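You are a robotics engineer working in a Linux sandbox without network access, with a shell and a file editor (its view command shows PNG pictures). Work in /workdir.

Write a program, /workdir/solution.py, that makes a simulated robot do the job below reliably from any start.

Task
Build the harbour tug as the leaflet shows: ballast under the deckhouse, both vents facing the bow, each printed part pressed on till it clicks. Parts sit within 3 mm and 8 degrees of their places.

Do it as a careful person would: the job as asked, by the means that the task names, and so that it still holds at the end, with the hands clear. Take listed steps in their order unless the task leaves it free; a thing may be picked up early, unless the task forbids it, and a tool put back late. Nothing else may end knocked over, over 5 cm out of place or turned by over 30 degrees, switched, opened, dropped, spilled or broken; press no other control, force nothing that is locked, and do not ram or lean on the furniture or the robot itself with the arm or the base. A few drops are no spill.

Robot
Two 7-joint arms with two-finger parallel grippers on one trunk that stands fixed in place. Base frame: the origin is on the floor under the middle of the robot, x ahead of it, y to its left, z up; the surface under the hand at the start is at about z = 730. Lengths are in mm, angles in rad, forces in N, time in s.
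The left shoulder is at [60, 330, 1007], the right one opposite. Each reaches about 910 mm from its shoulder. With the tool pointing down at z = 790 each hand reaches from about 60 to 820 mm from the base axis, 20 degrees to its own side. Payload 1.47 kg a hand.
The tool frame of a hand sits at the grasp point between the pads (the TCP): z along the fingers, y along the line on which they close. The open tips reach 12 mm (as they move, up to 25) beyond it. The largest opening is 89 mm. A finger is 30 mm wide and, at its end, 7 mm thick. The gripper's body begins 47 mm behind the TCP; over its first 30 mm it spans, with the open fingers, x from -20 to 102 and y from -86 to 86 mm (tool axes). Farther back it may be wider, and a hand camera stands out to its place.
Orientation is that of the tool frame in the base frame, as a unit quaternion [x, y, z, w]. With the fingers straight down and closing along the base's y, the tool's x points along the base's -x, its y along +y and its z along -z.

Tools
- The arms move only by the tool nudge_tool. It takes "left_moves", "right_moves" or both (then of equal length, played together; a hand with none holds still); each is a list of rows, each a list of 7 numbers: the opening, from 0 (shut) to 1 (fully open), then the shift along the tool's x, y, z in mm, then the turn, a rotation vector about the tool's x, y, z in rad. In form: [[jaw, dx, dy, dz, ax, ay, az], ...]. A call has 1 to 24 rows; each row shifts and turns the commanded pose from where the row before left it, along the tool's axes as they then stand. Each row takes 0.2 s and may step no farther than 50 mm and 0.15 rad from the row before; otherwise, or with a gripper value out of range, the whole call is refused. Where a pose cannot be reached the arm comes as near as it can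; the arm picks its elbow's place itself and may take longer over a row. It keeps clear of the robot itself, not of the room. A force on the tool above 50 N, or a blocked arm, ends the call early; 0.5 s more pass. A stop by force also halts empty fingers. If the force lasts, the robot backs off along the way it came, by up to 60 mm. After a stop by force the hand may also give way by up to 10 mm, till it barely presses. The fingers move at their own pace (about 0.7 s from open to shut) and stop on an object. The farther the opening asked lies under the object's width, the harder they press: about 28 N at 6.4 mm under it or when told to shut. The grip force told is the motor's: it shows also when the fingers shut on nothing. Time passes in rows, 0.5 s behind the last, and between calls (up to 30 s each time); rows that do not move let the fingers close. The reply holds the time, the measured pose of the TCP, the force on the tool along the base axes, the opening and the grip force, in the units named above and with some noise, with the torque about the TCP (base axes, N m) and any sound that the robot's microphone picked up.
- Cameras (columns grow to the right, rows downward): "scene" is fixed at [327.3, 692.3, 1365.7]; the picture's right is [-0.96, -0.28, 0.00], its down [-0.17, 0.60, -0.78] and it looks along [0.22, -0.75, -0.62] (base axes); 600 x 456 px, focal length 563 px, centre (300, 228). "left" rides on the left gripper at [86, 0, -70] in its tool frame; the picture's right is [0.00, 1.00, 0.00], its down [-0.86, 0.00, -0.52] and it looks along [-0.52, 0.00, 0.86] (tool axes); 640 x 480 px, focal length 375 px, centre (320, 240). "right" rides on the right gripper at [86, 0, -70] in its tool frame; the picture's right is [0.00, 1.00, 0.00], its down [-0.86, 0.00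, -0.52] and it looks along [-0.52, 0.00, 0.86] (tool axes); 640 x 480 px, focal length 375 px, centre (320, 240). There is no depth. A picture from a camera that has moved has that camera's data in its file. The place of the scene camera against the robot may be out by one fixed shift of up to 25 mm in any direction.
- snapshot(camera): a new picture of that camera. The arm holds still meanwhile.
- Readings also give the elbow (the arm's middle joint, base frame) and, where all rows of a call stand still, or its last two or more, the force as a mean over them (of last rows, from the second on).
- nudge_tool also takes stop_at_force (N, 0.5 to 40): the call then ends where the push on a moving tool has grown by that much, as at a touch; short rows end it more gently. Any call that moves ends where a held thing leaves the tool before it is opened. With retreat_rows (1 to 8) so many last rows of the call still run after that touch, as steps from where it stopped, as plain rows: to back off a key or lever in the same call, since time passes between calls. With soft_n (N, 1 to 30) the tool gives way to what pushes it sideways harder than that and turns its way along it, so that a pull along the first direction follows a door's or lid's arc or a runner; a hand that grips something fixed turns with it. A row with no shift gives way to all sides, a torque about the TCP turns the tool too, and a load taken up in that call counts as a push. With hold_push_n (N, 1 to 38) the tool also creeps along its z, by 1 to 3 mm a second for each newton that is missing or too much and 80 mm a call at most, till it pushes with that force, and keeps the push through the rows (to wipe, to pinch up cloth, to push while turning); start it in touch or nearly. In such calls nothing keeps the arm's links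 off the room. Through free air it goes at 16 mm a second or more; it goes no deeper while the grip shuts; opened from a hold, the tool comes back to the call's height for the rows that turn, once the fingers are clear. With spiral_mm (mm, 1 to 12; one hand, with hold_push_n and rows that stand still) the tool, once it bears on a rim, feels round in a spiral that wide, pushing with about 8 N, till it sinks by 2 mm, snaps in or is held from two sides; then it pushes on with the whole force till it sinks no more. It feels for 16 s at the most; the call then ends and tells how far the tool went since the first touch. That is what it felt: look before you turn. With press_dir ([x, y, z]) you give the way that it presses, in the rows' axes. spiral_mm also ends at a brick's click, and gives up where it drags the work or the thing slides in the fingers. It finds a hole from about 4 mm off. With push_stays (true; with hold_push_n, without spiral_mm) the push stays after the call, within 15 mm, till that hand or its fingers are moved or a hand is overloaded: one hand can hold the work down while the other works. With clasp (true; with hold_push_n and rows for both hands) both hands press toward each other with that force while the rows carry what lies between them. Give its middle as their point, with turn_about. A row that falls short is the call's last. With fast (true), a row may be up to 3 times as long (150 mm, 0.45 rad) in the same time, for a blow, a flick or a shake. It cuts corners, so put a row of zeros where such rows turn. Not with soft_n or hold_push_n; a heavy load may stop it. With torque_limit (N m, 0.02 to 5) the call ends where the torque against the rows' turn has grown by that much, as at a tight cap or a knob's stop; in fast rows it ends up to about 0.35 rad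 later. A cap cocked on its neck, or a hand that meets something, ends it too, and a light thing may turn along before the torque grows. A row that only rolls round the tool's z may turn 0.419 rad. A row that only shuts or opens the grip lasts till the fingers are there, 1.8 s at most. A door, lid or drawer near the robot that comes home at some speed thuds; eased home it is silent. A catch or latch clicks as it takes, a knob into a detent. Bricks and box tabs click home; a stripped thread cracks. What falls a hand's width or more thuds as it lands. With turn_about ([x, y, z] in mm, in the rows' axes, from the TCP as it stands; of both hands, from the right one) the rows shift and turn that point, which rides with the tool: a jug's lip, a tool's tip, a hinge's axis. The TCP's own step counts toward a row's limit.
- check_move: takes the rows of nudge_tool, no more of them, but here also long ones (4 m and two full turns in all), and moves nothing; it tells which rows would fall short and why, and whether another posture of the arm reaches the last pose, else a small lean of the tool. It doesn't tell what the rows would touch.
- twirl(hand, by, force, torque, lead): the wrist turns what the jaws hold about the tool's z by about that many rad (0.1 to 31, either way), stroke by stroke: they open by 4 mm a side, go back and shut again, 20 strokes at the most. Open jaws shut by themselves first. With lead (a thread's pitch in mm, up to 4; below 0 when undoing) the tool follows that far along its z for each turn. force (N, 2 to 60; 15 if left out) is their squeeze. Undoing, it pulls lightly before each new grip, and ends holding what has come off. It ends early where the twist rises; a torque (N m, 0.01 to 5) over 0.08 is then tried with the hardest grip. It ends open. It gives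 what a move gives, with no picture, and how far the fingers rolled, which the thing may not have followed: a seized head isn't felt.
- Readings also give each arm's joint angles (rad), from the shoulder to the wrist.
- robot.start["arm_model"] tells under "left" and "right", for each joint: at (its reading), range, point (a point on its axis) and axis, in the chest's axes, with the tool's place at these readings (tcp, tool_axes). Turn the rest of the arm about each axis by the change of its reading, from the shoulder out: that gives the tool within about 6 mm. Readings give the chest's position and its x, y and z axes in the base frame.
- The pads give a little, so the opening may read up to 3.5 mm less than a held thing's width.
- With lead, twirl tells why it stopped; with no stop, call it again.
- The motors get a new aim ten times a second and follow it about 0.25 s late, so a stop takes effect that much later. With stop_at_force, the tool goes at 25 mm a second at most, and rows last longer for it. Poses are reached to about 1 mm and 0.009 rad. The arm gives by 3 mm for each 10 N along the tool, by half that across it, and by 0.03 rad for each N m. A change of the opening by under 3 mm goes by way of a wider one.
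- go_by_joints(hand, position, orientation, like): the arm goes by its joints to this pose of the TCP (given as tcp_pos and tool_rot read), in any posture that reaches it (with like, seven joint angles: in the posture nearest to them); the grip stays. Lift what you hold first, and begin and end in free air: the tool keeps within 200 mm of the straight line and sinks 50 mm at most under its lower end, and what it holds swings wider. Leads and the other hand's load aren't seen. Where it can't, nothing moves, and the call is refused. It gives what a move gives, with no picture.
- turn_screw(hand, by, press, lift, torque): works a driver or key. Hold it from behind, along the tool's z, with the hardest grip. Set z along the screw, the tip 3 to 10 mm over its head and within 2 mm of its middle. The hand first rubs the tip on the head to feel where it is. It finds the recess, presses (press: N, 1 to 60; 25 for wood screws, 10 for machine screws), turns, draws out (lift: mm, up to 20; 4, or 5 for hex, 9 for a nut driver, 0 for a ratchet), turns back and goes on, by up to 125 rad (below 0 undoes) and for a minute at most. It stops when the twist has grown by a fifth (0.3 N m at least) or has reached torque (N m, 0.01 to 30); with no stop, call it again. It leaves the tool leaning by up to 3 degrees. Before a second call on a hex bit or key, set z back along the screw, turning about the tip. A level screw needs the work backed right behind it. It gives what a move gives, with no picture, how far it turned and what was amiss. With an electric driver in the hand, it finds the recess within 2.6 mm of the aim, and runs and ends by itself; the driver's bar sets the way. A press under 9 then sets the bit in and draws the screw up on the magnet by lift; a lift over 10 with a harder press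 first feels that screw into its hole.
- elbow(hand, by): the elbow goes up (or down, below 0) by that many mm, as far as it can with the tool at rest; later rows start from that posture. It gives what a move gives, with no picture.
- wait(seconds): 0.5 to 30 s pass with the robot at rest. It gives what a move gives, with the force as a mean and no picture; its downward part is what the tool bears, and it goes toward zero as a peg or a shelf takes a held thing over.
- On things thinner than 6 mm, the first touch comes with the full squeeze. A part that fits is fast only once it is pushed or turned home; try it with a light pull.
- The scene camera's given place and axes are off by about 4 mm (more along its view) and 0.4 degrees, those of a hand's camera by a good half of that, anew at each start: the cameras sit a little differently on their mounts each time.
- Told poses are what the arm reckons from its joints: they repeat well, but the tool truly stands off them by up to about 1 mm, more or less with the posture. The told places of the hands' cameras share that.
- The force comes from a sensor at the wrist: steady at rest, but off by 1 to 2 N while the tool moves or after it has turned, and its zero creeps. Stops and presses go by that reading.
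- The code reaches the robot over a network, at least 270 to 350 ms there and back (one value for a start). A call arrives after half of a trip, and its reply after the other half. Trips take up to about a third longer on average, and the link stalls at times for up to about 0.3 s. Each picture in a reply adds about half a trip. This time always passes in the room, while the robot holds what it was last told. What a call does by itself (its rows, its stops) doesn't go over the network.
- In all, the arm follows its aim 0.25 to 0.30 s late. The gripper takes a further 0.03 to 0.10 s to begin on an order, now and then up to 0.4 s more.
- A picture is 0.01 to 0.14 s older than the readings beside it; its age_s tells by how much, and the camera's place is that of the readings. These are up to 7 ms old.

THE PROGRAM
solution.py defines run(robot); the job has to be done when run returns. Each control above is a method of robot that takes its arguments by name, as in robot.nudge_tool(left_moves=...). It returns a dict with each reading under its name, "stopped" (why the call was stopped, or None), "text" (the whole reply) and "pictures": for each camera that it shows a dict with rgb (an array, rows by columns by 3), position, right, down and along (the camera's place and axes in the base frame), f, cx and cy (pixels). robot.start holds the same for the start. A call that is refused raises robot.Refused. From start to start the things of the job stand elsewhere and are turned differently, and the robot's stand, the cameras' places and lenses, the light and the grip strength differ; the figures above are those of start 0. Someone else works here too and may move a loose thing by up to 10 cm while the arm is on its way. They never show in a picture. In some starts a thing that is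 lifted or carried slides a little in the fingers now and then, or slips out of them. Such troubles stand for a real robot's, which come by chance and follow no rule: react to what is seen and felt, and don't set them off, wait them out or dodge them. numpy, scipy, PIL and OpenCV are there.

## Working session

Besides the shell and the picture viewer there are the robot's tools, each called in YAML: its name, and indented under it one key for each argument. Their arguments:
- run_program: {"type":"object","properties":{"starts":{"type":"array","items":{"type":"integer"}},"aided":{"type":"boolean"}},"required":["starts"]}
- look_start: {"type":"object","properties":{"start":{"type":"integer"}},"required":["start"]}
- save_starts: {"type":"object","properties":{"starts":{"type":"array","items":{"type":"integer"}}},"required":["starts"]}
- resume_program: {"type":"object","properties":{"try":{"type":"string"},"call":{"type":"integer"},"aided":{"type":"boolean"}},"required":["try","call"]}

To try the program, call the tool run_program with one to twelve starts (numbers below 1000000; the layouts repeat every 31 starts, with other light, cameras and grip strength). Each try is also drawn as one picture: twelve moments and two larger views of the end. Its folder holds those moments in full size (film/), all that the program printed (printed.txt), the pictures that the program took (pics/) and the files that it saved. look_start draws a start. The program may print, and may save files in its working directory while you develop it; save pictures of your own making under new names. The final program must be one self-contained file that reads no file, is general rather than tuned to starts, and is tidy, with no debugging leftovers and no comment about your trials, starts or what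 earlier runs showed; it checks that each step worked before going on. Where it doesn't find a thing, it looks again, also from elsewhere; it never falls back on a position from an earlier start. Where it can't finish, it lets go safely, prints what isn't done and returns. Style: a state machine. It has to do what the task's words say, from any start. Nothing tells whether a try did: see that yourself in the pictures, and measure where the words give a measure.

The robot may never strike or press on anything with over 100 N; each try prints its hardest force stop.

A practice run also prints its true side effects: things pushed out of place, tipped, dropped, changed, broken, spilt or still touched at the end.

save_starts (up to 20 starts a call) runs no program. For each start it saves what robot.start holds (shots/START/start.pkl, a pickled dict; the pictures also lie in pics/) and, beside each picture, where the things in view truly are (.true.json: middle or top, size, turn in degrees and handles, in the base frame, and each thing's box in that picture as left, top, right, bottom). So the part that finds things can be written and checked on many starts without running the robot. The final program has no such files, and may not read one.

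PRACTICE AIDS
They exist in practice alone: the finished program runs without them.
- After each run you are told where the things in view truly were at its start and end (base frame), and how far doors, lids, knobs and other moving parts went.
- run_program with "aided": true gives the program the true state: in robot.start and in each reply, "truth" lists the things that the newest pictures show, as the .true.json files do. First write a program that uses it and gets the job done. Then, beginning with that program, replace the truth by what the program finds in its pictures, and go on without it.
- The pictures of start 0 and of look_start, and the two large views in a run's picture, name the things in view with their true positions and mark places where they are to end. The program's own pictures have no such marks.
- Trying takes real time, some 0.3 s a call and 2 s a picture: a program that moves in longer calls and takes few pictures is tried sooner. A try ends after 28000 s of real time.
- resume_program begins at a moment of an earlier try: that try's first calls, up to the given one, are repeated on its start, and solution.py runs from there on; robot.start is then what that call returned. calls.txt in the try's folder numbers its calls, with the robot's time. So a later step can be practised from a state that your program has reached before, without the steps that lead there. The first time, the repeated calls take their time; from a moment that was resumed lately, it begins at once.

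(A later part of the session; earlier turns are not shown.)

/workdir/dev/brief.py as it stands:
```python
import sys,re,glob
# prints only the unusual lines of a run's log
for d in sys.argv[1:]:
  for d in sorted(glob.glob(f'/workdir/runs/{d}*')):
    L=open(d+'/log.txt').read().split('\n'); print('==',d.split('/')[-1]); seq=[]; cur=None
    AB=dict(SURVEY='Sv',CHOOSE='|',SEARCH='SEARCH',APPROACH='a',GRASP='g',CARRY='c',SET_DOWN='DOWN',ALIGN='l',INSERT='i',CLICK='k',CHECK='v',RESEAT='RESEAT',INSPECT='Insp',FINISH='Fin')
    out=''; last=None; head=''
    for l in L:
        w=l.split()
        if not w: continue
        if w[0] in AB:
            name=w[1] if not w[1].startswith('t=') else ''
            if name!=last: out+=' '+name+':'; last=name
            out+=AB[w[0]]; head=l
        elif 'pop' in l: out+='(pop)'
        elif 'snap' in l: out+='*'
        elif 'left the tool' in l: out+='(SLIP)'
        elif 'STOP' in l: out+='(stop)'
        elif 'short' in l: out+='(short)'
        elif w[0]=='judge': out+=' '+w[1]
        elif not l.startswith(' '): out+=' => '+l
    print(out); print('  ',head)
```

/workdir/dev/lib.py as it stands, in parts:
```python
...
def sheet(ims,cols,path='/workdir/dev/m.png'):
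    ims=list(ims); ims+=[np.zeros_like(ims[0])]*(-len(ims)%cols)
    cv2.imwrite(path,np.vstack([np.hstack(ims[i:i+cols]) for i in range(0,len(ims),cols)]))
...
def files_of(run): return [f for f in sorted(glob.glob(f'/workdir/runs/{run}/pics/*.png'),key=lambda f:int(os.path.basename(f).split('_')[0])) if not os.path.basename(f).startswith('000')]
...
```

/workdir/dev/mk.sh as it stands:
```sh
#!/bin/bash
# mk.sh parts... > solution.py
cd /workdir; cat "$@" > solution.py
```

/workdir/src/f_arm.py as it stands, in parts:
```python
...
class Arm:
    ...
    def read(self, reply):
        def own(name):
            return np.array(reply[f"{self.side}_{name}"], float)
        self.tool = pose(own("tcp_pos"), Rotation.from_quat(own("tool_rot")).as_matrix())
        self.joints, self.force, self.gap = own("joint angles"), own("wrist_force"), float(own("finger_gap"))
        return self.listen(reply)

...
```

```bash
cd /workdir; cat src/g_planning.py; cat dev/log.py dev/x_drop.py dev/p1.py
```

```text
# ----------------------------------------------------------------------------
# Planning: what is in the way, how to hold a part, where to take it, by which route
# ----------------------------------------------------------------------------

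PICK_SLACK, RELEASE_SLACK = 10, 4       # how much wider than the part the fingers open
BERTH = 14                              # the room kept round the hand on its way
MOST_LEAN = 0.65                        # of the hand as it mounts a part
MOST_FALL = 9                           # of a part that is set down
RELAY_COST = 4.0


class Terrain:
    """The height of all that stands on the bench, in plan, in cells of 1 mm."""

    FOREIGN_HEIGHT = 75

    def __init__(self, things, foreign):
        self.foreign = foreign.repeat(CELL, 0).repeat(CELL, 1)
        self.heights = np.full(self.foreign.shape, TABLE, np.float32)
        bodies = [apply(T, solid.corners) for shape, T in things for solid in shape.solids]
        for corners in sorted(bodies, key=lambda corners: corners[:, 2].max()):
            outline = cv2.convexHull(np.int32(8 * (corners[:, :2] - CORNER)[:, ::-1]))
            cv2.fillConvexPoly(self.heights, outline, corners[:, 2].max(), shift=3)
        self.grown = {}

    def lift(self, poses, points, berth, wary=False):
        """How far each pose must rise till the points clear all that lies within berth of them in plan."""
        if (berth, wary) not in self.grown:
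            heights = np.maximum(self.heights, np.float32(self.foreign * wary * (TABLE + self.FOREIGN_HEIGHT)))
            disc = cv2.getStructuringElement(cv2.MORPH_ELLIPSE, (2 * berth + 1,) * 2)
            self.grown[berth, wary] = cv2.dilate(heights, disc)
        points = np.float32(np.c_[points, np.ones(len(points))].T)
        lifts = [np.zeros(0)]
        for first in range(0, len(poses), 200):
            some = np.float32(shifted(np.eye(4), [*-CORNER, 0]) @ poses[first:first + 200])
            x, y, z = (some[:, axis] @ points for axis in range(3))
            ground = cv2.remap(self.grown[berth, wary], y, x, cv2.INTER_NEAREST, borderMode=cv2.BORDER_REPLICATE)
            lifts.append((ground - z).max(1))
        return np.concatenate(lifts)

    def free_spots(self, radius, near, count=6):
        """Open places in front of the robot for a thing of that radius, the handiest first."""
        room = cv2.distanceTransform(np.uint8((self.heights <= TABLE) & ~self.foreign), cv2.DIST_L2, 5)
        spots = np.array(list(itertools.product(range(340, 680, 10), range(-360, 370, 10))))
        room = room[tuple(np.int32(spots - CORNER).T)] - radius
        merit = (np.minimum(room, 70) - 0.12 * np.abs(spots[:, 1]) - 0.1 * np.abs(spots[:, 0] - 450)
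                 - 0.05 * np.linalg.norm(spots - near[:2], axis=1))
        chosen = []
        for spot in spots[room > 15][np.argsort(-merit[room > 15])]:
            if len(chosen) < count and all(np.linalg.norm(spot - other) > 90 for other in chosen):
                chosen.append(spot)
        return [np.r_[spot, 0.0] for spot in chosen]


@functools.cache
def grasps_on(kind):
    """The sound ways to hold a kind: tool poses in its frame, widths, how poor each hold is, and if rough."""
    grasps = []
    for grip, lean, flip in itertools.product(kind.grips, np.arange(30) * np.pi / 15, SIDES[:1 + kind.folds % 2]):
        shut, level = np.eye(3)[grip.axis], np.eye(3)[1 - grip.axis]
        inward = -np.cos(lean) * UP - np.sin(lean) * level
        face = pose(grip.middle * shut + np.mean(grip.heights) * UP,
                    np.c_[np.cross(flip * shut, inward), flip * shut, inward])
        spots = itertools.product(np.linspace(-grip.across, grip.across, 41), np.linspace(*grip.heights, 21))
        spots = apply(inverse(face), np.array(list(spots)) @ [level, UP])[:, ::2]
        fingers = Shape(finger_solids(grip.width)).corners
        for aside in np.linspace(-1, 1, 5) * (0.5 * spots[:, 0].max() + 6):
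            strip = spots[np.abs(spots[:, 0] - aside) < 13]
            first, last = strip[:, 1].min(), strip[:, 1].max()
            for depth in np.linspace(first + 4, min(last + 1 + 4 * grip.rough, first + 28), 7):
                tool = face @ pose((aside, 0, depth - fingertip(grip.width)))
                held = strip[strip[:, 1] < depth - 0.5]
                if (apply(tool, fingers)[:, 2].min() > grip.floor + 1
                        and apply(inverse(tool), kind.shape.corners)[:, 2].min() > -42):
                    extent = np.sqrt(12) * held.std(0) + 0.1
                    cost = 5 / extent[1] + 8 / np.hypot(*extent) + np.sum(held.mean(0) ** 2) / 400 + abs(aside) / 60
                    grasps.append((tool, grip.width, cost, grip.rough))
    return tuple(map(np.array, zip(*grasps)))


@dataclass
class Move:
    """One arm takes a part with one grasp, to its place on the tug or to a place on the bench."""
    arm: Arm
    grasp: np.ndarray       # the tool in the part's frame
    width: float
    to: np.ndarray          # the part's pose in the hull's frame if it mounts, else in the base frame
    mounts: bool
    cost: float
    skew: float = 0.0       # how far the closing fingers will turn the part

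    def pick(self, part):
        """The tool pose at which the fingers close."""
        return part.pose @ pose(turn=UP * self.skew) @ self.grasp


class Planner:
    def __init__(self, arms):
        self.arms = arms
        self.shunned = []       # tool poses at which something went wrong

    def tool_costs(self, terrain, tools, width, slack):
        """For each arm, how awkward each tool pose is; infinite where it is blocked or out of reach."""
        tips, hand = gripper_points(width, slack)
        live = np.flatnonzero((tools[:, 2, 2] < -0.45) & (np.abs(tools[:, 2, 1]) < 0.6))
        live = live[terrain.lift(tools[live], tips[::25], 1) < -1.5]
        live = live[terrain.lift(tools[live], hand, 5) < -3]
        tight = terrain.lift(tools[live], tips, 1)
        live, tight = live[tight < -1.5], tight[tight < -1.5]
        costs = np.full((len(self.arms), len(tools)), np.inf, np.float32)
        if not len(live):
            return costs
        tools = tools[live]
        roomy = terrain.lift(tools, np.vstack([tips[::2], hand[::3]]), 4, wary=True)
        cost = (2 * np.arccos(np.minimum(-tools[:, 2, 2], 1)) + 3 * np.abs(tools[:, 2, 1])
                + 0.3 * np.maximum(tight + 3, 0) + (roomy > -1) * (0.6 + roomy / 30))
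        for failed in self.shunned:
            cost += 3 * ((np.linalg.norm(tools[:, :3, 3] - failed[:3, 3], axis=1) < 40)
                         & (np.linalg.norm(tools[:, :3, :3] - failed[:3, :3], axis=(1, 2)) < 0.45))
        cells = np.round(tools[:, :3, 1:] * (10, 10, 0.04)).reshape(len(tools), -1)
        _, distinct, same = np.unique(cells, axis=0, return_index=True, return_inverse=True)
        for index, arm in enumerate(self.arms):
            hardest = tools[distinct]       # near the shoulder the way in is harder than its end
            hardest[:, 2, 3] += 50 * (np.linalg.norm(hardest[:, :3, 3] - arm.kinematics.shoulder, axis=1) < 650)
            costs[index, live] = cost + arm.kinematics.strain(hardest)[same.ravel()]
        return costs

    def grasp_costs(self, terrain, kind, places, slack):
        """The costs [place, arm, grasp] of holding the kind at the places, and its best turn for each."""
        grasps, widths, _, _ = grasps_on(kind)
        costs = np.zeros((len(self.arms), len(places), kind.folds, len(grasps)), np.float32)
        for width, (index, place) in itertools.product(set(widths), enumerate(places)):
            tools = place @ kind.turns[:, None] @ grasps[widths == width]
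            found = self.tool_costs(terrain, tools.reshape(-1, 4, 4), width, slack)
            costs[:, index][..., widths == width] = found.reshape(len(self.arms), kind.folds, -1)
        return costs.min(2).swapaxes(0, 1), costs.argmin(2).swapaxes(0, 1)

    def next_move(self, terrain, part, hull, step):
        """The first move of the cheapest way to the part's place; only what stands upright goes there directly."""
        kind = part.kind
        grasps, widths, poor, rough = grasps_on(kind)
        slant = part.standing * np.clip(7 / np.ptp(kind.shape.corners[:, :2], axis=0).max(), 0.2, 0.45)
        for skew in dict.fromkeys(slant * np.array([0, 0.5, -0.5, 1, -1])):
            (pick,), (pick_turn,) = self.grasp_costs(terrain, kind, [part.pose @ pose(turn=UP * skew)], PICK_SLACK)
            if np.isfinite(pick.min()):
                break
        (mount,), (mount_turn,) = self.grasp_costs(terrain, kind, [hull @ step.place], RELEASE_SLACK)
        mount[:, rough | (grasps[:, 2, 2] > -np.cos(MOST_LEAN))] = np.inf
        direct = np.where(part.standing, mount, np.inf)
        places, turns, ways = [step.place], [mount_turn], direct[None]
        for ups in (UPRIGHT, kind.stances):
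            if (pick + poor + ways).min() < 2 * RELAY_COST or np.isinf(pick.min() + mount.min()):
                break
            rests = self.rests(terrain, kind, part.pose, ups)
            put, put_turns = take, _ = self.grasp_costs(terrain, kind, rests, PICK_SLACK)
            if not part.standing:       # to stand it up, the fingers may have to let go of it a little over the bench
                rests = [shifted(T, UP * MOST_FALL) for T in rests]
                put, put_turns = self.grasp_costs(terrain, kind, rests, PICK_SLACK)
                put = np.where(np.isinf(take), put + 1, take)
            last = np.array([np.where(T[2, 2] > 0.99, mount, np.inf) for T in rests])
            relays = np.full_like(put, np.inf)
            for _ in range(3):
                onward = (take + poor + np.minimum(last, relays.min(0))).min((1, 2), keepdims=True)
                relays = put + RELAY_COST + onward
            places, turns, ways = [step.place, *rests], [mount_turn, *put_turns], np.vstack([direct[None], relays])
            if np.isfinite((pick + ways).min()):
                break
        total = pick + poor + ways
        way, arm, grasp = np.unravel_index(total.argmin(), total.shape)
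        if np.isinf(total.min()):
            return None
        picked, placed = kind.turns[pick_turn[arm, grasp]], kind.turns[turns[way][arm, grasp]]
        return Move(self.arms[arm], picked @ grasps[grasp], widths[grasp],
                    places[way] @ placed @ inverse(picked), way == 0, total.min(), skew)

    def onward_move(self, terrain, move, held, hull, step):
        """With the part in the hand: the move to its step's place if there is one, else to the bench."""
        kind = held.kind
        options = [([step.place], hull)] if step else []
        options += [(self.rests(terrain, kind, held.pose, ups), np.eye(4)) for ups in (UPRIGHT, kind.stances)]
        for places, frame in options:
            places = (np.reshape(places, (-1, 1, 4, 4)) @ kind.turns).reshape(-1, 4, 4)
            best = self.best_of(terrain, pose(UP * 2) @ frame @ places @ move.grasp, move.width, RELEASE_SLACK, move.arm)
            if best:
                return Move(move.arm, move.grasp, move.width, places[best[1]], frame is hull, 0.0)
        return None

    @staticmethod
    def rests(terrain, kind, near, ups):
        """Poses in which the kind may be put down on the bench."""
        spots = terrain.free_spots(kind.shape.radius, near[:3, 3], 6 if len(ups) == 1 else 3)
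        return [shifted(T, spot - apply(T, kind.shape.middle) * (1, 1, 0))
                for spot in spots for T in attitudes(kind, ups)]

    def best_of(self, terrain, tools, width, slack, arm=None, extra=0.0):
        """The cheapest arm and the index of its tool pose; None if there is none."""
        costs = self.tool_costs(terrain, np.asarray(tools), width, slack) + extra
        costs[[arm not in (None, other) for other in self.arms]] = np.inf
        side, index = np.unravel_index(costs.argmin(), costs.shape)
        return (self.arms[side], index) if np.isfinite(costs.min()) else None


def route(terrain, arm, goal, points, margin):
    """Tool poses from over the arm's to over the goal, on a low way that keeps the points clear by the margin.

    Where that is out of reach, the margin is cut."""
    start = arm.tool
    first, last = arm.kinematics.solve([start, goal])[0]
    first[6] += 2 * np.pi * np.round((arm.joints[6] - first[6]) / (2 * np.pi))
    swing = last - first
    routes = []
    for thrift, bulge in itertools.product((0, 0.7), itertools.product((0, -50, -110, 50, 110), (0, -90, 90))):
        if thrift and min(entry[0] for entry in routes) == 0:
            break
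        count = 2 + int(max((distance(start, goal) + 2 * np.hypot(*bulge)) / 30, np.abs(swing).max() / 0.12))
        share = np.linspace(0, 1, count)[:, None]
        path = arm.kinematics.forward(first + share * swing)[0]
        path[0], path[-1] = start, goal
        path[:, :2, 3] = start[:2, 3] + share * (goal - start)[:2, 3] + 4 * share * (1 - share) * bulge
        path[:, 2, 3] = min(start[2, 3], goal[2, 3])
        lifts = terrain.lift(path, points, BERTH, wary=True) + margin - thrift * max(margin - 12, 0)
        needed = path[:, 2, 3] + np.maximum(lifts, 0)
        needed[[0, -1]] = np.maximum(needed[[0, -1]], (start[2, 3], goal[2, 3]))
        strides = np.r_[0, np.linalg.norm(np.diff(path[:, :2, 3], axis=0), axis=1)]
        apart = np.abs(np.cumsum(strides) - np.cumsum(strides)[:, None])
        path[:, 2, 3] = (needed - np.maximum(apart - 30, 0)).max(1)
        strains = arm.kinematics.strain(path)
        effort = strides @ (path[:, 2, 3] - TABLE + 30 * np.minimum(strains, 10))
        routes.append((np.isinf(strains).sum(), thrift, effort, path))
    return min(routes, key=lambda entry: entry[:3])[3]




# ---------------- development harness ----------------
import time, pickle
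np.set_printoptions(suppress=True, linewidth=220, precision=1)
def v6(T): return np.r_[T[:3,3],turn_of(T)*100].round(1)
DEV=dict(t=0,calls=0,pics=0,truth=None)
def _wrap(cls,name,after):
    f=getattr(cls,name)
    def g(self,*a,**k):
        r=f(self,*a,**k); after(self,r,*a,**k); return r
    setattr(cls,name,g)
_read=Arm.listen
def _r(self,reply):
    _read(self,reply); DEV['t']=reply.get('time',DEV['t']); DEV['calls']+=1
    if reply.get('truth'): DEV['truth']=reply['truth']
    h=[l for l in reply['text'].split('\n') if l.startswith('heard')]
    if h: print('      ',h,self.force)
    if reply.get('stopped'): print('       STOP',reply['stopped'][:90],self.tool[:3,3],self.gap)
    return reply
Arm.listen=_r
def _shot(self,r): DEV['pics']+=1
_wrap(Arm,'shoot',_shot)
def _fol(self,r,*path,**k):
    if not r: print('       short',v6(inverse(path[-1])@self.tool),self.joints.round(2).tolist())
_wrap(Arm,'follow',_fol)
_press=Arm.press
def _p(self,floor,force,stride):
    f0=self.force; T0=self.tool; _press(self,floor,force,stride); print('      press',(self.tool-T0)[:3,3],'over floor %.1f'%(self.tool[2,3]-floor),self.force-f0)
Arm.press=_p
_refit=Bench.refit
def _rf(self,part,pictures,any_turn=False):
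    T=part.pose; f=_refit(self,part,pictures,any_turn)
    print('      refit',part.kind.name,v6(inverse(T)@part.pose),'%.2f/%d'%(f.score,f.seen)); return f
Bench.refit=_rf
_find=Bench.find
def _fd(self,part,pictures,*a,**k):
    t=time.process_time(); f=_find(self,part,pictures,*a,**k)
    tr=[np.round(x['centre']).tolist() for x in DEV['truth'] or [] if part.kind.name in x['name'].split()[-1:]+x['name'].split()[:1]*('ballast' in x['name'])] if k.get('lying') else ''
    print('      find',part.kind.name,None if f.pose is None else (apply(f.pose,part.kind.shape.middle).round().tolist(),(f.pose[2,:3]*10).round().tolist()),'%.2f/%d %.0fs'%(f.score,f.seen,time.process_time()-t),'pic',DEV['pics'],'truth',tr); return f
Bench.find=_fd
_fit=fit
def fit(*a,**k):
    DEV['fit']=f=_fit(*a,**k); DEV.setdefault('fits',[]).append(f); del DEV['fits'][:-2]; return f
_rh=Bench.refit_hull
def _h(self,picture,reach):
    T=self.hull.pose; r=_rh(self,picture,reach); print('      hull',v6(inverse(T)@DEV['fit'].pose),'%.2f/%d'%(DEV['fit'].score,DEV['fit'].seen),r); return r
Bench.refit_hull=_h
_ho=Builder.refit_hold
def _o(self,picture):
    g=self.move.grasp; r=_ho(self,picture); print('      hold',v6(inverse(self.move.grasp)@g),['%.2f'%f.score for f in DEV['fits']],r,self.arm.gap); return r
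Builder.refit_hold=_o
_rv=Bench.review
def _rvw(self,picture,part,within):
    h=self.hull
    if not h.lost and h is not part and picture.inside(picture.project(h.middle),40):
        f=_judge(self.tug(True).shape,h.pose,[picture],self.things(h)); print('      tug %.2f/%d'%(f.score,f.seen))
    _rv(self,picture,part,within)
Bench.review=_rvw
_re=Arm.swing
def _ree(self,goal):
    q=self.joints; T=self.tool; _re(self,goal)
    print('      swing %.2f -> %.2f moved %.1f'%(q[2],self.joints[2],distance(T,self.tool)))
Arm.swing=_ree
_judge=judge
import io,contextlib,sys
LOG=None
def print(*a,**k):
    global LOG
    import builtins
    if LOG is None: LOG=open("log.txt","w")
    builtins.print(*a,file=LOG,flush=True)
    s=" ".join(map(str,a))
    if s.startswith(("The tug","Not m","Joints","!")): builtins.print(s)
def _loop(self,state=State.SURVEY):
    global judge
    while state is not State.END:
        t=time.process_time()
        print(f"{state.name} {self.step.kind.name if self.step else ''} t={DEV['t']:.0f} call={DEV['calls']-2} pic={DEV['pics']} cpu={t:.0f} {dict(self.sounds)}")
        if state is State.APPROACH or state is State.CARRY:
            m=self.move; T=m.pick(self.part)
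            print('      move',m.arm.side,m.width,'mounts' if m.mounts else m.to[:3,3],'cost %.1f'%m.cost,'at',T[:3,3],'tilt %.0f'%np.degrees(np.arccos(-T[2,2].clip(-1,1))),'grasp',m.grasp[:3,3],m.grasp[:3,2],'up',self.part.pose[2,:3],m.skew or '')
        if state is State.INSPECT:
            def judge(*a): f=_judge(*a); print('      judge %.2f/%d'%(f.score,f.seen)); return f
        else: judge=_judge
        if state is State.CHOOSE: snapshot_state(self)
        state=HOOK(self,state) or getattr(self,state.name.lower())()
def HOOK(self,state): return None
NAMES={k.name:k for k in (HULL,*Bench.BOLDEST_FIRST)}
def snapshot_state(b):
    if b.held: return
    d=dict(parts=[(p.kind.name,p.pose,p.lost) for p in b.bench.parts],mounted=[STEPS.index(s) for s in b.bench.mounted],foreign=np.packbits(b.bench.foreign),
           sounds=dict(b.sounds),arm=b.arms.index(b.arm),arms=[(a.cast,a.mount_error,a.opening) for a in b.arms],unheard=b.unheard)
    pickle.dump(d,open('state_%04d.pkl'%(DEV['calls']-2),'wb'))
def restore(b,d):
    b.bench.parts=[Part(NAMES[n],T,l) for n,T,l in d['parts']]; b.bench.hull=b.bench.parts[0]; b.bench.mounted=[STEPS[i] for i in d['mounted']]
    b.bench.foreign=np.unpackbits(d['foreign']).reshape(500,750).astype(bool); b.sounds.clear(); b.sounds.update(d['sounds']); b.arm=b.arms[d['arm']]; b.unheard=d['unheard']
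    for a,(c,e,o) in zip(b.arms,d['arms']): a.cast,a.mount_error,a.opening=c,e,o
Builder.run=_loop

# ---------------- forced drops (practice only) ----------------
DROPPED=set(); RNG=None
def HOOK(self,state):
    global RNG
    if RNG is None: RNG=np.random.default_rng(int(abs(self.arms[0].cast[0])*1e6)%99991+int(self.arm.tool[0,3]*10)+SEED)
    if state is State.FINISH and self.step is not None and self.step.kind is not DECKHOUSE and not self.held:
        print('! gave up',self.step.kind.name); st=self.step; b=self.bench
        p=[p for p in b.parts if p.kind is st.kind]
        for q in b.parts: q.lost=q.pose is None
        b.mounted.append(st); self.unheard+=st.printed
        if p: b.parts.remove(p[0])
        return State.CHOOSE
    if state is State.CARRY and self.move.mounts and self.step not in DROPPED and STEPS.index(self.step) in WHICH:
        DROPPED.add(self.step); arm=self.arm
        path=route(self.bench.terrain(self.held),arm,self.goal,self.bulk(0),self.LOW+10)
        u=RNG.random(); k=len(path) if u<0.45 else int(RNG.uniform(.3,1)*len(path))
        arm.follow(path[0],step=30); arm.cruise(path[1:k])
        if u<0.2: arm.follow(shifted(self.goal,(*RNG.normal(0,1.5,2),self.step.peg+10)))
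        arm.opening=self.move.width+6
        if k<len(path): arm.follow(*path[k:k+3],step=15)
        else: arm.nudge([np.zeros(6)]*2)
        arm.set_gap(0); self.holding()
        print('      DROP',self.step.kind.name,'u=%.2f'%u,self.part.pose[:3,3],'held' if self.held else '')
        return State.CHOOSE
exec(open('/workdir/dev/lib.py').read())
class R: start=pickle.load(open(sorted(glob.glob('/workdir/shots/*/start.pkl'))[0],'rb'))
arms=[Arm(R,h,collections.Counter()) for h in('left','right')]
LF=pickle.load(open('/workdir/dev/leaflets.pkl','rb'))
F=np.zeros((500,750),bool); F[:60]=True
for L in map(int,sys.argv[1:]):
    th=truth_of(L); H=[T for k,T in th if k is HULL][0]; parts=[Part(k,T) for k,T in th if k is not HULL]
    done=[]; pl=Planner(arms); out=[]; t0=time.time()
    for st in STEPS:
        for n in range(4):
            best=None
            for p in parts:
                if p.kind is not st.kind: continue
                ter=Terrain([(HULL.shape,H),(LEAFLET.shape,levelled(LF[L])),*[(s.kind.shape,H@s.place) for s in done],*[(q.kind.shape,q.pose) for q in parts if q is not p]],F)
                m=pl.next_move(ter,p,H,st)
                if m and (best is None or m.cost<best[0].cost): best=m,p
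            if best is None: out.append(f'{st.kind.name}:NONE'); break
            m,p=best; T=p.pose@m.grasp
            if m.cost>4.5 or m.skew: out.append(f"{st.kind.name[:4]}{'' if m.mounts else '>'}{m.arm.side[0]}{m.width:.0f}/{np.degrees(np.arccos(-T[2,2].clip(-1,1))):.0f}°/{m.cost:.1f}"+(f"~{m.skew:.2f}" if m.skew else ""))
            if m.mounts: parts.remove(p); break
            p.pose=m.to
        done.append(st)
    print(L,round(time.time()-t0),' '.join(out),flush=True)
```

```bash
cd /workdir; dev/mk.sh src/[a-i]_*.py dev/log.py; head -20 dev/lib.py; export OMP_NUM_THREADS=1; (timeout 560 python dev/p1.py 25 11 27 5 3 12 29 0 1 2 4 6 7 8 9 10 > dev/p1a.txt 2>&1 &) ; timeout 560 python dev/p1.py 13 14 15 16 17 18 19 20 21 22 23 24 26 28 30 > dev/p1b.txt 2>&1; cat dev/p1a.txt dev/p1b.txt
```

```text
import glob,pickle,sys,time,json,os
for f in sorted(glob.glob('/workdir/src/[a-h]_*.py')): exec(compile(open(f).read(),f,'exec'))
from PIL import Image
def overlay(p,shape,T,others=(),half=None,size=420):
    tr=Trace(p,shape,T,[*p.hand,*others])
    pts=apply(T,tr.points); px,ac=tr.locate(pts,tr.tangents@T[:3,:3].T)
    allp=p.project(apply(T,shape.corners)).clip(0,640)
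    lo,hi=allp.min(0),allp.max(0); c=(lo+hi)/2; half=half or max(hi-lo)/2+8; s=size/2/half
    M=np.array([[s,0,size/2-s*c[0]],[0,s,size/2-s*c[1]]])
    im=cv2.warpAffine(np.clip(p.image,0,1.1)**.7*235,M,(size,size),flags=cv2.INTER_CUBIC).clip(0,255).astype(np.uint8)[:,:,::-1].copy()
    _,_,miss,w=tr.measure(T,2)
    for q,m,ww in zip(px@M[:,:2].T+M[:,2],miss,w):
        cv2.circle(im,tuple((q*8).astype(int)),8,(0,255,0) if abs(m)<.6 and ww>.08 else ((0,0,255) if ww>.08 else (255,255,0)),-1,cv2.LINE_AA,3)
    return im
def sheet(ims,cols,path='/workdir/dev/m.png'):
    ims=list(ims); ims+=[np.zeros_like(ims[0])]*(-len(ims)%cols)
    cv2.imwrite(path,np.vstack([np.hstack(ims[i:i+cols]) for i in range(0,len(ims),cols)]))
def shot_of(f):
    d=json.load(open(f[:-4]+'.json')); d['rgb']=np.array(Image.open(f).convert('RGB')); return d
def files_of(run): return [f for f in sorted(glob.glob(f'/workdir/runs/{run}/pics/*.png'),key=lambda f:int(os.path.basename(f).split('_')[0])) if not os.path.basename(f).startswith('000')]
25 33 vent>r12/60°/13.8~-0.23
11 5 
27 14 ventr13/24°/6.4
5 4 deckl52/36°/4.6 wincl30/36°/4.8 ventr13/24°/4.9
3 14 ventl13/12°/5.9
12 8 boll>l14/24°/8.8
13 11 
14 5 
15 14 ventl13/24°/6.9
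16 5 
17 5 
18 5 
19 5 ventl13/36°/5.3
20 5 
21 4 
22 5 
23 5 
24 4 
26 3 
28 3 
30 3 
```

```bash
cd /workdir; sleep 45; cat dev/p1a.txt
```

```text
25 33 vent>r12/60°/13.8~-0.23
11 5 
27 14 ventr13/24°/6.4
5 4 deckl52/36°/4.6 wincl30/36°/4.8 ventr13/24°/4.9
3 14 ventl13/12°/5.9
12 8 boll>l14/24°/8.8
29 16 vent>l13/12°/9.0
0 19 vent>l12/12°/8.5
1 4 
2 5 
4 5 
6 5 
```

run_program:
  starts: [211,213,191,189]

```text
start 211: the program ran to its end; ended at 1203 s after 769 calls; force stops 0; side effects: none; picture: runs/033_start211/film.png
truly, at the start (base frame, mm): tug hull middle [448.0, 107.0, 757.0], turned 132.0 degrees; ballast block middle [436.0, 332.0, 739.0], turned -45.0 degrees; deckhouse middle [600.0, 384.0, 747.0], turned -171.0 degrees; towing winch middle [729.0, 292.0, 744.0], turned -109.0 degrees; towing bollard middle [727.0, 500.0, 743.0], turned 94.0 degrees; life raft middle [638.0, 52.0, 742.0], turned 37.0 degrees; anchor windlass middle [736.0, 110.0, 741.0], turned -141.0 degrees; tug funnel middle [622.0, -97.0, 750.0], turned -31.0 degrees; tug funnel middle [334.0, -150.0, 750.0], turned -133.0 degrees; cowl vent middle [719.0, 34.0, 744.0], turned 39.0 degrees; cowl vent middle [886.0, -111.0, 744.0], turned -24.0 degrees; wheelhouse middle [445.0, -94.0, 744.0], turned -87.0 degrees; wheelhouse roof middle [701.0, 215.0, 739.0], turned -144.0 degrees; lamp mast middle [615.0, -160.0, 757.0], turned -72.0 degrees; corner post middle [536.0, -369.0, 766.0], turned 82.0 degrees; corner post middle [530.0, -431.0, 766.0], turned -96.0 degrees
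truly, at the end (base frame, mm): tug hull middle [448.0, 107.0, 757.0], turned 132.0 degrees; deckhouse middle [434.0, 122.0, 789.0], turned 132.0 degrees; towing winch middle [489.0, 61.0, 787.0], turned -48.0 degrees; towing bollard middle [512.0, 35.0, 785.0], turned 132.0 degrees; life raft middle [532.0, 12.0, 784.0], turned 132.0 degrees; anchor windlass middle [379.0, 183.0, 784.0], turned -47.0 degrees; tug funnel middle [451.0, 82.0, 818.0], turned 30.0 degrees; tug funnel middle [472.0, 100.0, 818.0], turned 63.0 degrees; cowl vent middle [428.0, 104.0, 812.0], turned 131.0 degrees; cowl vent middle [452.0, 126.0, 812.0], turned 131.0 degrees; wheelhouse middle [413.0, 146.0, 813.0], turned -48.0 degrees; wheelhouse roof middle [413.0, 146.0, 831.0], turned 132.0 degrees; lamp mast middle [413.0, 146.0, 859.0], turned 77.0 degrees
The tug is built.

start 213: the program ran to its end; ended at 917 s after 599 calls; force stops 0; side effects: none; picture: runs/033_start213/film.png
truly, at the start (base frame, mm): tug hull middle [509.0, 57.0, 757.0], turned 174.0 degrees; ballast block middle [816.0, 454.0, 739.0], turned 23.0 degrees; deckhouse middle [486.0, 285.0, 747.0], turned -111.0 degrees; towing winch middle [655.0, 237.0, 744.0], turned -132.0 degrees; towing bollard middle [571.0, 410.0, 743.0], turned -82.0 degrees; life raft middle [742.0, 256.0, 742.0], turned -153.0 degrees; anchor windlass middle [728.0, -138.0, 741.0], turned -14.0 degrees; tug funnel middle [750.0, -241.0, 750.0], turned 93.0 degrees; tug funnel middle [568.0, -53.0, 750.0], turned 42.0 degrees; cowl vent middle [773.0, -175.0, 744.0], turned 26.0 degrees; cowl vent middle [790.0, -72.0, 744.0], turned -34.0 degrees; wheelhouse middle [586.0, -250.0, 744.0], turned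 -123.0 degrees; wheelhouse roof middle [509.0, -184.0, 739.0], turned 138.0 degrees; lamp mast middle [529.0, -123.0, 757.0], turned -140.0 degrees; corner post middle [536.0, -419.0, 766.0], turned 82.0 degrees; corner post middle [530.0, -481.0, 766.0], turned -96.0 degrees
truly, at the end (base frame, mm): tug hull middle [509.0, 57.0, 757.0], turned 174.0 degrees; deckhouse middle [489.0, 60.0, 789.0], turned 174.0 degrees; towing winch middle [570.0, 51.0, 787.0], turned -6.0 degrees; towing bollard middle [604.0, 47.0, 785.0], turned -6.0 degrees; life raft middle [635.0, 44.0, 784.0], turned 174.0 degrees; anchor windlass middle [407.0, 68.0, 784.0], turned -6.0 degrees; tug funnel middle [531.0, 69.0, 818.0], turned -173.0 degrees; tug funnel middle [528.0, 41.0, 818.0], turned 137.0 degrees; cowl vent middle [496.0, 43.0, 812.0], turned 174.0 degrees; cowl vent middle [499.0, 75.0, 812.0], turned 174.0 degrees; wheelhouse middle [457.0, 63.0, 813.0], turned 174.0 degrees; wheelhouse roof middle [457.0, 63.0, 831.0], turned 174.0 degrees; lamp mast middle [457.0, 63.0, 859.0], turned 25.0 degrees; corner post middle [530.0, -605.0, 766.0], turned -82.0 degrees; corner post middle [536.0, -543.0, 766.0], turned 10.0 degrees; corner post middle [530.0, -481.0, 766.0], turned -96.0 degrees
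The tug is built.

start 191: the program ran to its end; ended at 1323 s after 629 calls; force stops 2, the hardest at 50 N; side effects: none; picture: runs/033_start191/film.png
truly, at the start (base frame, mm): tug hull middle [686.0, 132.0, 757.0], turned -89.0 degrees; ballast block middle [573.0, 293.0, 739.0], turned 166.0 degrees; deckhouse middle [850.0, 450.0, 747.0], turned -43.0 degrees; towing winch middle [797.0, 138.0, 744.0], turned -131.0 degrees; towing bollard middle [677.0, 420.0, 743.0], turned -30.0 degrees; life raft middle [673.0, 507.0, 742.0], turned 170.0 degrees; anchor windlass middle [555.0, 48.0, 741.0], turned 124.0 degrees; tug funnel middle [586.0, 249.0, 750.0], turned -167.0 degrees; tug funnel middle [610.0, -117.0, 750.0], turned -94.0 degrees; cowl vent middle [707.0, -141.0, 744.0], turned -82.0 degrees; cowl vent middle [499.0, 29.0, 744.0], turned -15.0 degrees; wheelhouse middle [524.0, 141.0, 744.0], turned -91.0 degrees; wheelhouse roof middle [550.0, -89.0, 739.0], turned 133.0 degrees; lamp mast middle [791.0, -126.0, 757.0], turned 120.0 degrees; corner post middle [586.0, -369.0, 766.0], turned 82.0 degrees; corner post middle [580.0, -431.0, 766.0], turned -96.0 degrees
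truly, at the end (base frame, mm): tug hull middle [711.0, 133.0, 757.0], turned -81.0 degrees; ballast block middle [648.0, -9.0, 742.0], turned -76.0 degrees; deckhouse middle [850.0, 450.0, 747.0], turned -43.0 degrees; towing winch middle [797.0, 138.0, 744.0], turned -131.0 degrees; towing bollard middle [677.0, 420.0, 743.0], turned -30.0 degrees; life raft middle [673.0, 507.0, 742.0], turned 170.0 degrees
Not mounted: ballast, deckhouse, winch, raft, bollard, windlass, funnel, funnel, vent, vent, wheelhouse, roof, mast

start 189: the program ran to its end; ended at 956 s after 609 calls; force stops 0; side effects: none; picture: runs/033_start189/film.png
truly, at the start (base frame, mm): tug hull middle [650.0, -133.0, 757.0], turned -83.0 degrees; ballast block middle [502.0, 68.0, 739.0], turned 72.0 degrees; deckhouse middle [454.0, -106.0, 747.0], turned -148.0 degrees; towing winch middle [721.0, 123.0, 744.0], turned 58.0 degrees; towing bollard middle [569.0, 121.0, 743.0], turned -88.0 degrees; life raft middle [779.0, -156.0, 742.0], turned 84.0 degrees; anchor windlass middle [442.0, -249.0, 741.0], turned 165.0 degrees; tug funnel middle [519.0, -189.0, 750.0], turned -164.0 degrees; tug funnel middle [506.0, -270.0, 750.0], turned 176.0 degrees; cowl vent middle [721.0, 205.0, 744.0], turned 127.0 degrees; cowl vent middle [775.0, -97.0, 744.0], turned 176.0 degrees; wheelhouse middle [381.0, -242.0, 744.0], turned 174.0 degrees; wheelhouse roof middle [699.0, -382.0, 739.0], turned -108.0 degrees; lamp mast middle [784.0, -51.0, 757.0], turned 171.0 degrees
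truly, at the end (base frame, mm): tug hull middle [649.0, -134.0, 757.0], turned -84.0 degrees; deckhouse middle [651.0, -153.0, 789.0], turned -84.0 degrees; towing winch middle [642.0, -72.0, 787.0], turned -83.0 degrees; towing bollard middle [638.0, -38.0, 785.0], turned 96.0 degrees; life raft middle [635.0, -7.0, 784.0], turned 97.0 degrees; anchor windlass middle [661.0, -235.0, 784.0], turned -84.0 degrees; tug funnel middle [661.0, -111.0, 818.0], turned 26.0 degrees; tug funnel middle [633.0, -114.0, 818.0], turned -73.0 degrees; cowl vent middle [666.0, -143.0, 812.0], turned -83.0 degrees; cowl vent middle [634.0, -146.0, 812.0], turned -84.0 degrees; wheelhouse middle [655.0, -185.0, 813.0], turned 96.0 degrees; wheelhouse roof middle [655.0, -185.0, 831.0], turned 97.0 degrees; lamp mast middle [655.0, -185.0, 859.0], turned -102.0 degrees
The tug is built.
```

```bash
cd /workdir; python dev/brief.py 033; cat dev/p1a.txt | tail -5
```

```text
== 033_start189
 ballast:Sv|agcliv deckhouse:|agcli*v winch:|agcli*v raft:|agcli*v bollard:|agcli*v windlass:|agcli*v funnel:|agclik*v|agclik*v vent:|agcDOWN|agclik*v|a|agclik*v wheelhouse:|agclik*v roof:|agclik*v mast:|agclik*v :|Insp 0.35/384 0.40/154 0.51/178 0.38/129 0.25/105 0.36/135 0.36/138 0.41/108 0.37/113 0.22/93 0.71/164 0.44/196|Fin => The tug is built.
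   FINISH  t=943 call=604 pic=93 cpu=142 {'snap': 12}
== 033_start191
 ballast:Sv|SEARCH(short)(short)|agc(short)(short)(short)|c(short)(short)(short)|c(short)(short)(SLIP)|SEARCH|agc(SLIP)(short)|SEARCH|agc(short)(short)(short)|c(short)(short)|c(short)(short)|c(short)(SLIP)|SEARCH|agc(short)(short)(stop)(short)|cDOWN|agc(short)(short)(stop)(short)|cDOWN(short)|a(short)gc(short)(short)(short)|c(short)(short)(SLIP)(short)|SEARCH|agcDOWN|Fin => Not mounted: ballast, deckhouse, winch, raft, bollard, windlass, funnel, funnel, vent, vent, wheelhouse, roof, mast
   FINISH ballast t=1303 call=617 pic=77 cpu=245 {}
== 033_start211
 ballast:Sv|agcliv deckhouse:|ag|SEARCH|agcli*v winch:|agcli*v raft:|agcli*v bollard:|agcl|cDOWN|agcli*v windlass:|agcli*v funnel:|agclik*v|agclik*v vent:|agclik*v|agcDOWN|a(short)gclik*v wheelhouse:|agclik*v roof:|agclik*v mast:|agclik*v :|Insp 0.38/516 0.42/197 0.54/207 0.40/142 0.58/70 0.42/135 0.40/137 0.51/123 0.47/118 0.21/88 0.81/179 0.50/173|Fin => The tug is built.
   FINISH  t=1183 call=758 pic=106 cpu=145 {'snap': 12}
== 033_start213
 ballast:Sv|agcliv deckhouse:|agcli*v winch:|agcli*v raft:|agcli*v bollard:|agcli*v windlass:|agcl|cDOWN|agcl|cDOWN|agcli*v funnel:|agclik*v|agclik*v vent:|agclik*v|agclik*v wheelhouse:|agclik*v roof:|agclik*v mast:|agclik*v :|Insp 0.37/454 0.36/215 0.56/210 0.52/153 0.23/78 0.44/134 0.30/121 0.58/99 0.48/100 0.29/100 0.77/160 0.50/176|Fin => The tug is built.
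   FINISH  t=900 call=591 pic=99 cpu=110 {'snap': 12}
6 5 
7 4 
8 5 
9 4 
10 3 
```

```bash
cd /workdir; head -120 runs/033_start191/log.txt | cut -c1-220
```

```text
SURVEY ballast t=0 call=0 pic=0 cpu=1 {}
      swing -0.71 -> 0.00 moved 0.5
      find hull ([207.0, 350.0, 758.0], [-0.0, 0.0, 10.0]) 0.47/145 12s pic 8 truth 
      find leaflet ([941.0, 87.0, 860.0], [0.0, 0.0, 10.0]) 0.46/192 2s pic 8 truth 
      find deckhouse ([851.0, 451.0, 746.0], [-0.0, -0.0, 10.0]) 0.66/469 3s pic 8 truth 
      find ballast ([573.0, 294.0, 738.0], [-0.0, -0.0, 10.0]) 0.56/173 2s pic 8 truth 
      find roof ([550.0, -89.0, 739.0], [-0.0, -0.0, 10.0]) 0.72/260 2s pic 8 truth 
      find raft ([673.0, 507.0, 742.0], [-0.0, -0.0, 10.0]) 0.38/227 8s pic 8 truth 
      find wheelhouse ([524.0, 142.0, 745.0], [-0.0, 0.0, 10.0]) 0.59/232 4s pic 8 truth 
      find winch ([798.0, 138.0, 744.0], [-0.0, -0.0, 10.0]) 0.58/167 2s pic 8 truth 
      find windlass ([556.0, 49.0, 741.0], [-0.0, 0.0, 10.0]) 0.63/134 1s pic 8 truth 
      find bollard ([677.0, 421.0, 743.0], [0.0, 0.0, 10.0]) 0.63/185 2s pic 8 truth 
      find funnel ([610.0, -116.0, 749.0], [0.0, -0.0, 10.0]) 0.49/187 2s pic 8 truth 
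      find funnel ([586.0, 250.0, 750.0], [0.0, -0.0, 10.0]) 0.30/177 2s pic 8 truth 
      find vent ([706.0, -141.0, 744.0], [-0.0, 0.0, 10.0]) 0.63/153 2s pic 8 truth 
      find vent ([499.0, 29.0, 744.0], [-0.0, -0.0, 10.0]) 0.51/115 2s pic 8 truth 
      find mast ([757.0, 579.0, 757.0], [0.0, -0.0, 10.0]) 0.12/60 2s pic 8 truth 
CHOOSE ballast t=69 call=37 pic=8 cpu=52 {}
SEARCH ballast t=69 call=37 pic=8 cpu=52 {}
      swing -0.55 -> 0.01 moved 0.5
      find mast ([288.0, -379.0, 757.0], [-0.0, -0.0, 10.0]) 0.17/93 4s pic 9 truth []
      swing 0.45 -> 0.07 moved 0.6
      swing 0.72 -> 0.72 moved 0.0
       short [ 2.8 -3.   1.8 -2.8 -7.  15.3] [0.92, 0.86, 0.72, 1.25, -0.99, 1.05, 1.14]
      swing 0.77 -> 0.01 moved 701.4
      swing 0.54 -> 0.54 moved 0.7
      swing 0.60 -> 0.06 moved 1.1
       short [ -9.1 -37.7  -4.7   6.5  -4.9  -4.6] [0.84, 0.72, 0.72, 1.45, -0.97, 1.12, 1.43]
      swing 0.85 -> 0.00 moved 0.6
      swing 0.41 -> 0.01 moved 0.6
      find mast ([265.0, -355.0, 757.0], [-0.0, -0.0, 10.0]) 0.05/191 15s pic 12 truth []
      swing 0.54 -> 0.03 moved 0.3
      find mast ([288.0, -285.0, 757.0], [-0.0, 0.0, 10.0]) 0.12/80 5s pic 13 truth []
      find mast ([621.0, 90.0, 736.0], [4.0, 8.0, -4.0]) 0.19/41 4s pic 14 truth []
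      swing -0.51 -> -0.02 moved 0.8
      swing -0.42 -> -0.04 moved 0.3
      swing 0.44 -> -0.01 moved 0.2
      swing -0.56 -> -0.00 moved 0.5
      find mast ([654.0, -34.0, 739.0], [8.0, 5.0, 2.0]) 0.06/281 18s pic 17 truth []
      swing -0.49 -> -0.10 moved 0.2
      swing -0.42 -> -0.02 moved 1.2
      find mast ([588.0, 167.0, 757.0], [0.0, -0.0, 10.0]) 0.12/85 4s pic 18 truth []
      swing 0.55 -> 0.06 moved 0.5
      swing -0.50 -> -0.06 moved 0.6
      find mast ([629.0, 94.0, 760.0], [-1.0, -1.0, -10.0]) 0.05/174 17s pic 21 truth []
      find mast ([417.0, 560.0, 757.0], [0.0, 0.0, 10.0]) 0.13/73 4s pic 22 truth []
      swing -0.53 -> -0.03 moved 0.1
      find mast ([410.0, 579.0, 757.0], [-0.0, -0.0, 10.0]) 0.06/203 15s pic 25 truth []
      find mast ([400.0, 575.0, 757.0], [0.0, 0.0, 10.0]) 0.19/62 1s pic 26 truth []
      find mast ([413.0, 578.0, 757.0], [-0.0, 0.0, 10.0]) 0.07/196 14s pic 29 truth []
      swing -0.41 -> 0.01 moved 0.8
      find mast ([718.0, -138.0, 746.0], [7.0, 6.0, -4.0]) 0.19/13 2s pic 30 truth []
      swing 0.45 -> -0.01 moved 0.3
      swing 0.44 -> 0.00 moved 0.4
      find mast ([791.0, -126.0, 757.0], [-0.0, 0.0, 10.0]) 0.60/229 6s pic 33 truth []
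CHOOSE ballast t=546 call=229 pic=33 cpu=168 {}
APPROACH ballast t=546 call=229 pic=33 cpu=168 {}
      move right 50 mounts cost 7.1 at [571.8 289.1 766. ] tilt 24 grasp [ 0.   5.1 36. ] [-0.  -0.4 -0.9] up [0. 0. 1.] 
      refit funnel [-0.  -0.1  0.   0.   0.   0. ] 0.46/119
      refit ballast [0.2 2.6 0.  0.  0.  0.5] 0.50/110
      refit ballast [-0.1 -2.   0.   0.   0.  -0.7] 0.66/158
GRASP ballast t=563 call=235 pic=35 cpu=169 {}
      refit ballast [-0.1  0.1  0.   0.   0.  -2.3] 0.56/177
CARRY ballast t=569 call=239 pic=36 cpu=170 {}
      move right 50 mounts cost 7.1 at [571.6 288.9 766.7] tilt 24 grasp [ 0.   4.5 36.7] [-0.  -0.4 -0.9] up [0. 0. 1.] 
       short [ 39.4  12.9  14.7   5.7  -8.4 -22.6] [0.7, 1.13, 1.23, 1.21, -1.3, 1.46, 1.47]
       short [-10.2 -23.5  38.    0.3  -0.2  -0.2] [0.67, 1.09, 1.25, 1.24, -1.28, 1.48, 1.46]
      swing 1.25 -> -0.01 moved 690.9
       short [51.3 48.1 24.1 -6.3 -6.  -0.2] [1.12, 0.69, 0.28, 1.4, -0.58, 1.17, 1.61]
CHOOSE ballast t=594 call=250 pic=36 cpu=170 {}
CARRY ballast t=594 call=250 pic=36 cpu=170 {}
      move right 50 mounts cost 0.0 at [288.6 261.3 866.5] tilt 20 grasp [ 0.   4.5 36.7] [-0.  -0.4 -0.9] up [-0.1  0.1  1. ] 
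      swing 0.41 -> 0.03 moved 0.5
      swing 0.52 -> 0.04 moved 0.4
       short [-5.9 -6.2 -2.2  1.3 -6.3 29.2] [1.16, 1.02, 0.15, 0.78, 0.21, 1.49, -1.64]
       short [-1.5 30.6 59.5 -0.1 -0.2  0.2] [1.16, 1.02, 0.15, 0.78, 0.21, 1.49, -1.64]
      swing 0.15 -> 0.00 moved 722.7
      swing 0.51 -> 0.02 moved 0.9
       short [-26.7 -20.1 -13.8  -2.8  -3.1  19.6] [1.0, 0.95, 0.34, 0.96, 0.1, 1.37, -1.75]
CHOOSE ballast t=633 call=270 pic=36 cpu=170 {}
CARRY ballast t=633 call=270 pic=36 cpu=171 {}
      move right 50 mounts cost 0.0 at [241.4 310.3 867.6] tilt 22 grasp [ 0.   4.5 36.7] [-0.  -0.4 -0.9] up [0.1 0.  1. ] 
       short [ -0.1   2.9   0.3   7.4  -2.1 -23.6] [1.05, 0.99, 0.63, 0.93, -0.57, 1.44, 0.22]
       short [ 27.5 -19.9  54.   -0.   -0.3  -0. ] [1.05, 0.98, 0.63, 0.94, -0.57, 1.44, 0.22]
       ['heard: thud'] [0.1 0.2 0.2]
       STOP stopped (right hand): the held thing left the tool; the commanded pose is now the measured [ 499.2 -331.6  999.7] 0.0
      swing 0.63 -> -0.02 moved 719.0
CHOOSE ballast t=646 call=276 pic=36 cpu=171 {}
SEARCH ballast t=646 call=276 pic=36 cpu=171 {}
      find ballast ([551.0, -214.0, 738.0], [0.0, 0.0, 10.0]) 0.74/104 1s pic 38 truth []
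      find ballast ([550.0, -215.0, 739.0], [0.0, 0.0, 10.0]) 0.58/198 3s pic 41 truth []
CHOOSE ballast t=680 call=297 pic=41 cpu=175 {}
APPROACH ballast t=680 call=297 pic=41 cpu=175 {}
      move right 24 mounts cost 2.4 at [ 550.4 -215.   765.7] tilt 0 grasp [ 0.   0.  35.7] [ 0.  0. -1.] up [0. 0. 1.] 
      refit ballast [-3.7 -2.5  0.   0.   0.   3. ] 0.61/63
      refit ballast [3.7 1.5 0.  0.  0.  1.9] 0.67/165
GRASP ballast t=695 call=304 pic=43 cpu=176 {}
      refit ballast [ 0.2  0.   0.   0.   0.  -0.5] 0.75/181
CARRY ballast t=700 call=308 pic=44 cpu=176 {}
      move right 24 mounts cost 2.4 at [ 550.7 -214.3  765.4] tilt 0 grasp [ 0.1  0.  35.4] [ 0.  0. -1.] up [0. 0. 1.] 
       STOP stopped in row 2 (right hand): the held thing left the tool; the commanded pose is now the [470.2 -25.2 794. ] 0.0
       short [ 17.  147.3  -5.9   0.4   0.1  41.9] [0.3, 0.41, 0.35, 2.07, -0.2, 0.69, 0.84]
CHOOSE ballast t=705 call=311 pic=44 cpu=176 {}
SEARCH ballast t=705 call=311 pic=44 cpu=176 {}
      swing 0.45 -> 0.06 moved 0.7
      refit roof [-0.1 -0.2  0.   0.   0.   0.1] 0.74/102
      refit windlass [0.1 1.2 0.  0.  0.  3.4] 0.63/65
      refit vent [-0.4 -0.4  0.   0.   0.   6.4] 0.58/72
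      find ballast ([475.0, -22.0, 740.0], [-0.0, 0.0, 10.0]) 0.63/134 1s pic 46 truth []
      find ballast ([476.0, -22.0, 738.0], [0.0, -1.0, -10.0]) 0.53/261 3s pic 49 truth []
CHOOSE ballast t=744 call=334 pic=49 cpu=181 {}
APPROACH ballast t=744 call=334 pic=49 cpu=181 {}
      move right 24 mounts cost 2.4 at [476.3 -20.4 765.7] tilt 0 grasp [ 0.   0.  35.7] [ 0.  0. -1.] up [0. 0. 1.] 
      refit windlass [-0.2 -0.2  0.   0.   0.  -1.5] 0.49/99
      refit vent [ 0.1  0.1  0.   0.   0.  -5.4] 0.46/84
      refit ballast [ 0.4 -1.3  0.   0.   0.  -2. ] 0.48/89
      refit ballast [-0.6 -0.5  0.   0.   0.   0. ] 0.45/167
GRASP ballast t=758 call=341 pic=51 cpu=182 {}
      refit ballast [-0.2  0.   0.   0.   0.   0.3] 0.55/181
CARRY ballast t=764 call=345 pic=52 cpu=182 {}
```

```bash
cd /workdir; sed -n 20,60p dev/lib.py; cat dev/st.py; cat > dev/h1.py <<'E'
exec(open('/workdir/dev/lib.py').read())
run=sys.argv[1]
fs=files_of(run)[:8]
ims=[cv2.resize(cv2.imread(f),(480,360)) for f in fs]
sheet(ims,4)
E
python dev/h1.py 033_start191
```

```text
def files_of(run): return [f for f in sorted(glob.glob(f'/workdir/runs/{run}/pics/*.png'),key=lambda f:int(os.path.basename(f).split('_')[0])) if not os.path.basename(f).startswith('000')]
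def survey_of(run,n=8):
    fs=files_of(run)[:n]; out=[]
    for h in('right','left'):
        shots=[shot_of(f) for f in fs if h in os.path.basename(f)]
        cast=colour_cast([s['rgb'] for s in shots]); E=mount_error([Picture(s,h,cast) for s in shots[:3]],88.8)
        for s in shots:
            p=Picture(s,h,cast,E); p.hand=[(Shape(finger_solids(88.8)),p.tool)]; out.append(p)
    return out
def show(p): return (np.clip(p.image,0,1.1)**.8*230).clip(0,255).astype(np.uint8)[:,:,::-1].copy()
ALLT=pickle.load(open('/workdir/dev/allt.pkl','rb'))
SURVEYS=['018_start%d'%s for s in (100,103,105,109,111,113,121,123,126)]
KIND={'hull':HULL,'block':BALLAST,'deckhouse':DECKHOUSE,'winch':WINCH,'bollard':BOLLARD,'raft':RAFT,'windlass':WINDLASS,'funnel':FUNNEL,'vent':VENT,'wheelhouse':WHEELHOUSE,'roof':ROOF,'mast':MAST}
def truth_of(L): return [(KIND[t['name'].split()[-1]],pose((*t['centre'][:2],730),(0,0,np.radians(t['yaw'])))) for t in ALLT[L%31] if t['name'].split()[-1] in KIND]
np.set_printoptions(suppress=True,linewidth=200,precision=2)
def draw(p,things,im=None):
    im=show(p) if im is None else im
    for sh,T in things:
        tr=Trace(p,sh,T,p.hand)
        for q in p.project(apply(T,tr.points)): cv2.circle(im,tuple((q*8).astype(int)),4,(0,255,0),-1,cv2.LINE_AA,3)
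    return im
def pic_of(run,n,gap,cache={}):
    "picture number n (1-based as in the log's pic= after it was taken)"
    if run not in cache:
        fs=files_of(run); cal={}
        for h in('right','left'):
            shots=[shot_of(f) for f in fs[:8] if h in os.path.basename(f)]
            cast=colour_cast([s['rgb'] for s in shots]); cal[h]=cast,mount_error([Picture(s,h,cast) for s in shots[:3]],88.8)
        cache[run]=fs,cal
    fs,cal=cache[run]; f=fs[n-1]; h='left' if 'left' in os.path.basename(f) else 'right'
    p=Picture(shot_of(f),h,*cal[h]); p.hand=[(Shape(finger_solids(gap)),p.tool)]; return p
from lib import *
exec(compile(open('/workdir/src/i_builder.py').read(),'i','exec'))
NAMES={k.name:k for k in (HULL,*Bench.BOLDEST_FIRST)}
class R: start=pickle.load(open('/workdir/shots/0/start.pkl','rb'))
def builder(f):
    b=Builder(R); d=pickle.load(open('/workdir/runs/'+f,'rb'))
    b.bench.parts=[Part(NAMES[n],T,l) for n,T,l in d['parts']]; b.bench.hull=b.bench.parts[0]; b.bench.mounted=[STEPS[i] for i in d['mounted']]
    b.bench.foreign=np.unpackbits(d['foreign']).reshape(500,750).astype(bool); b.sounds.clear(); b.sounds.update(d['sounds']); b.arm=b.arms[d['arm']]; b.unheard=d['unheard']
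    for a,(c,e,o) in zip(b.arms,d['arms']): a.cast,a.mount_error,a.opening=c,e,o
    return b
def plan_img(t):
    im=cv2.applyColorMap(np.uint8(np.clip((t.heights-TABLE)*2,0,255)),cv2.COLORMAP_JET); im[t.foreign]//=2
    return im[::-1,::-1].copy()
```

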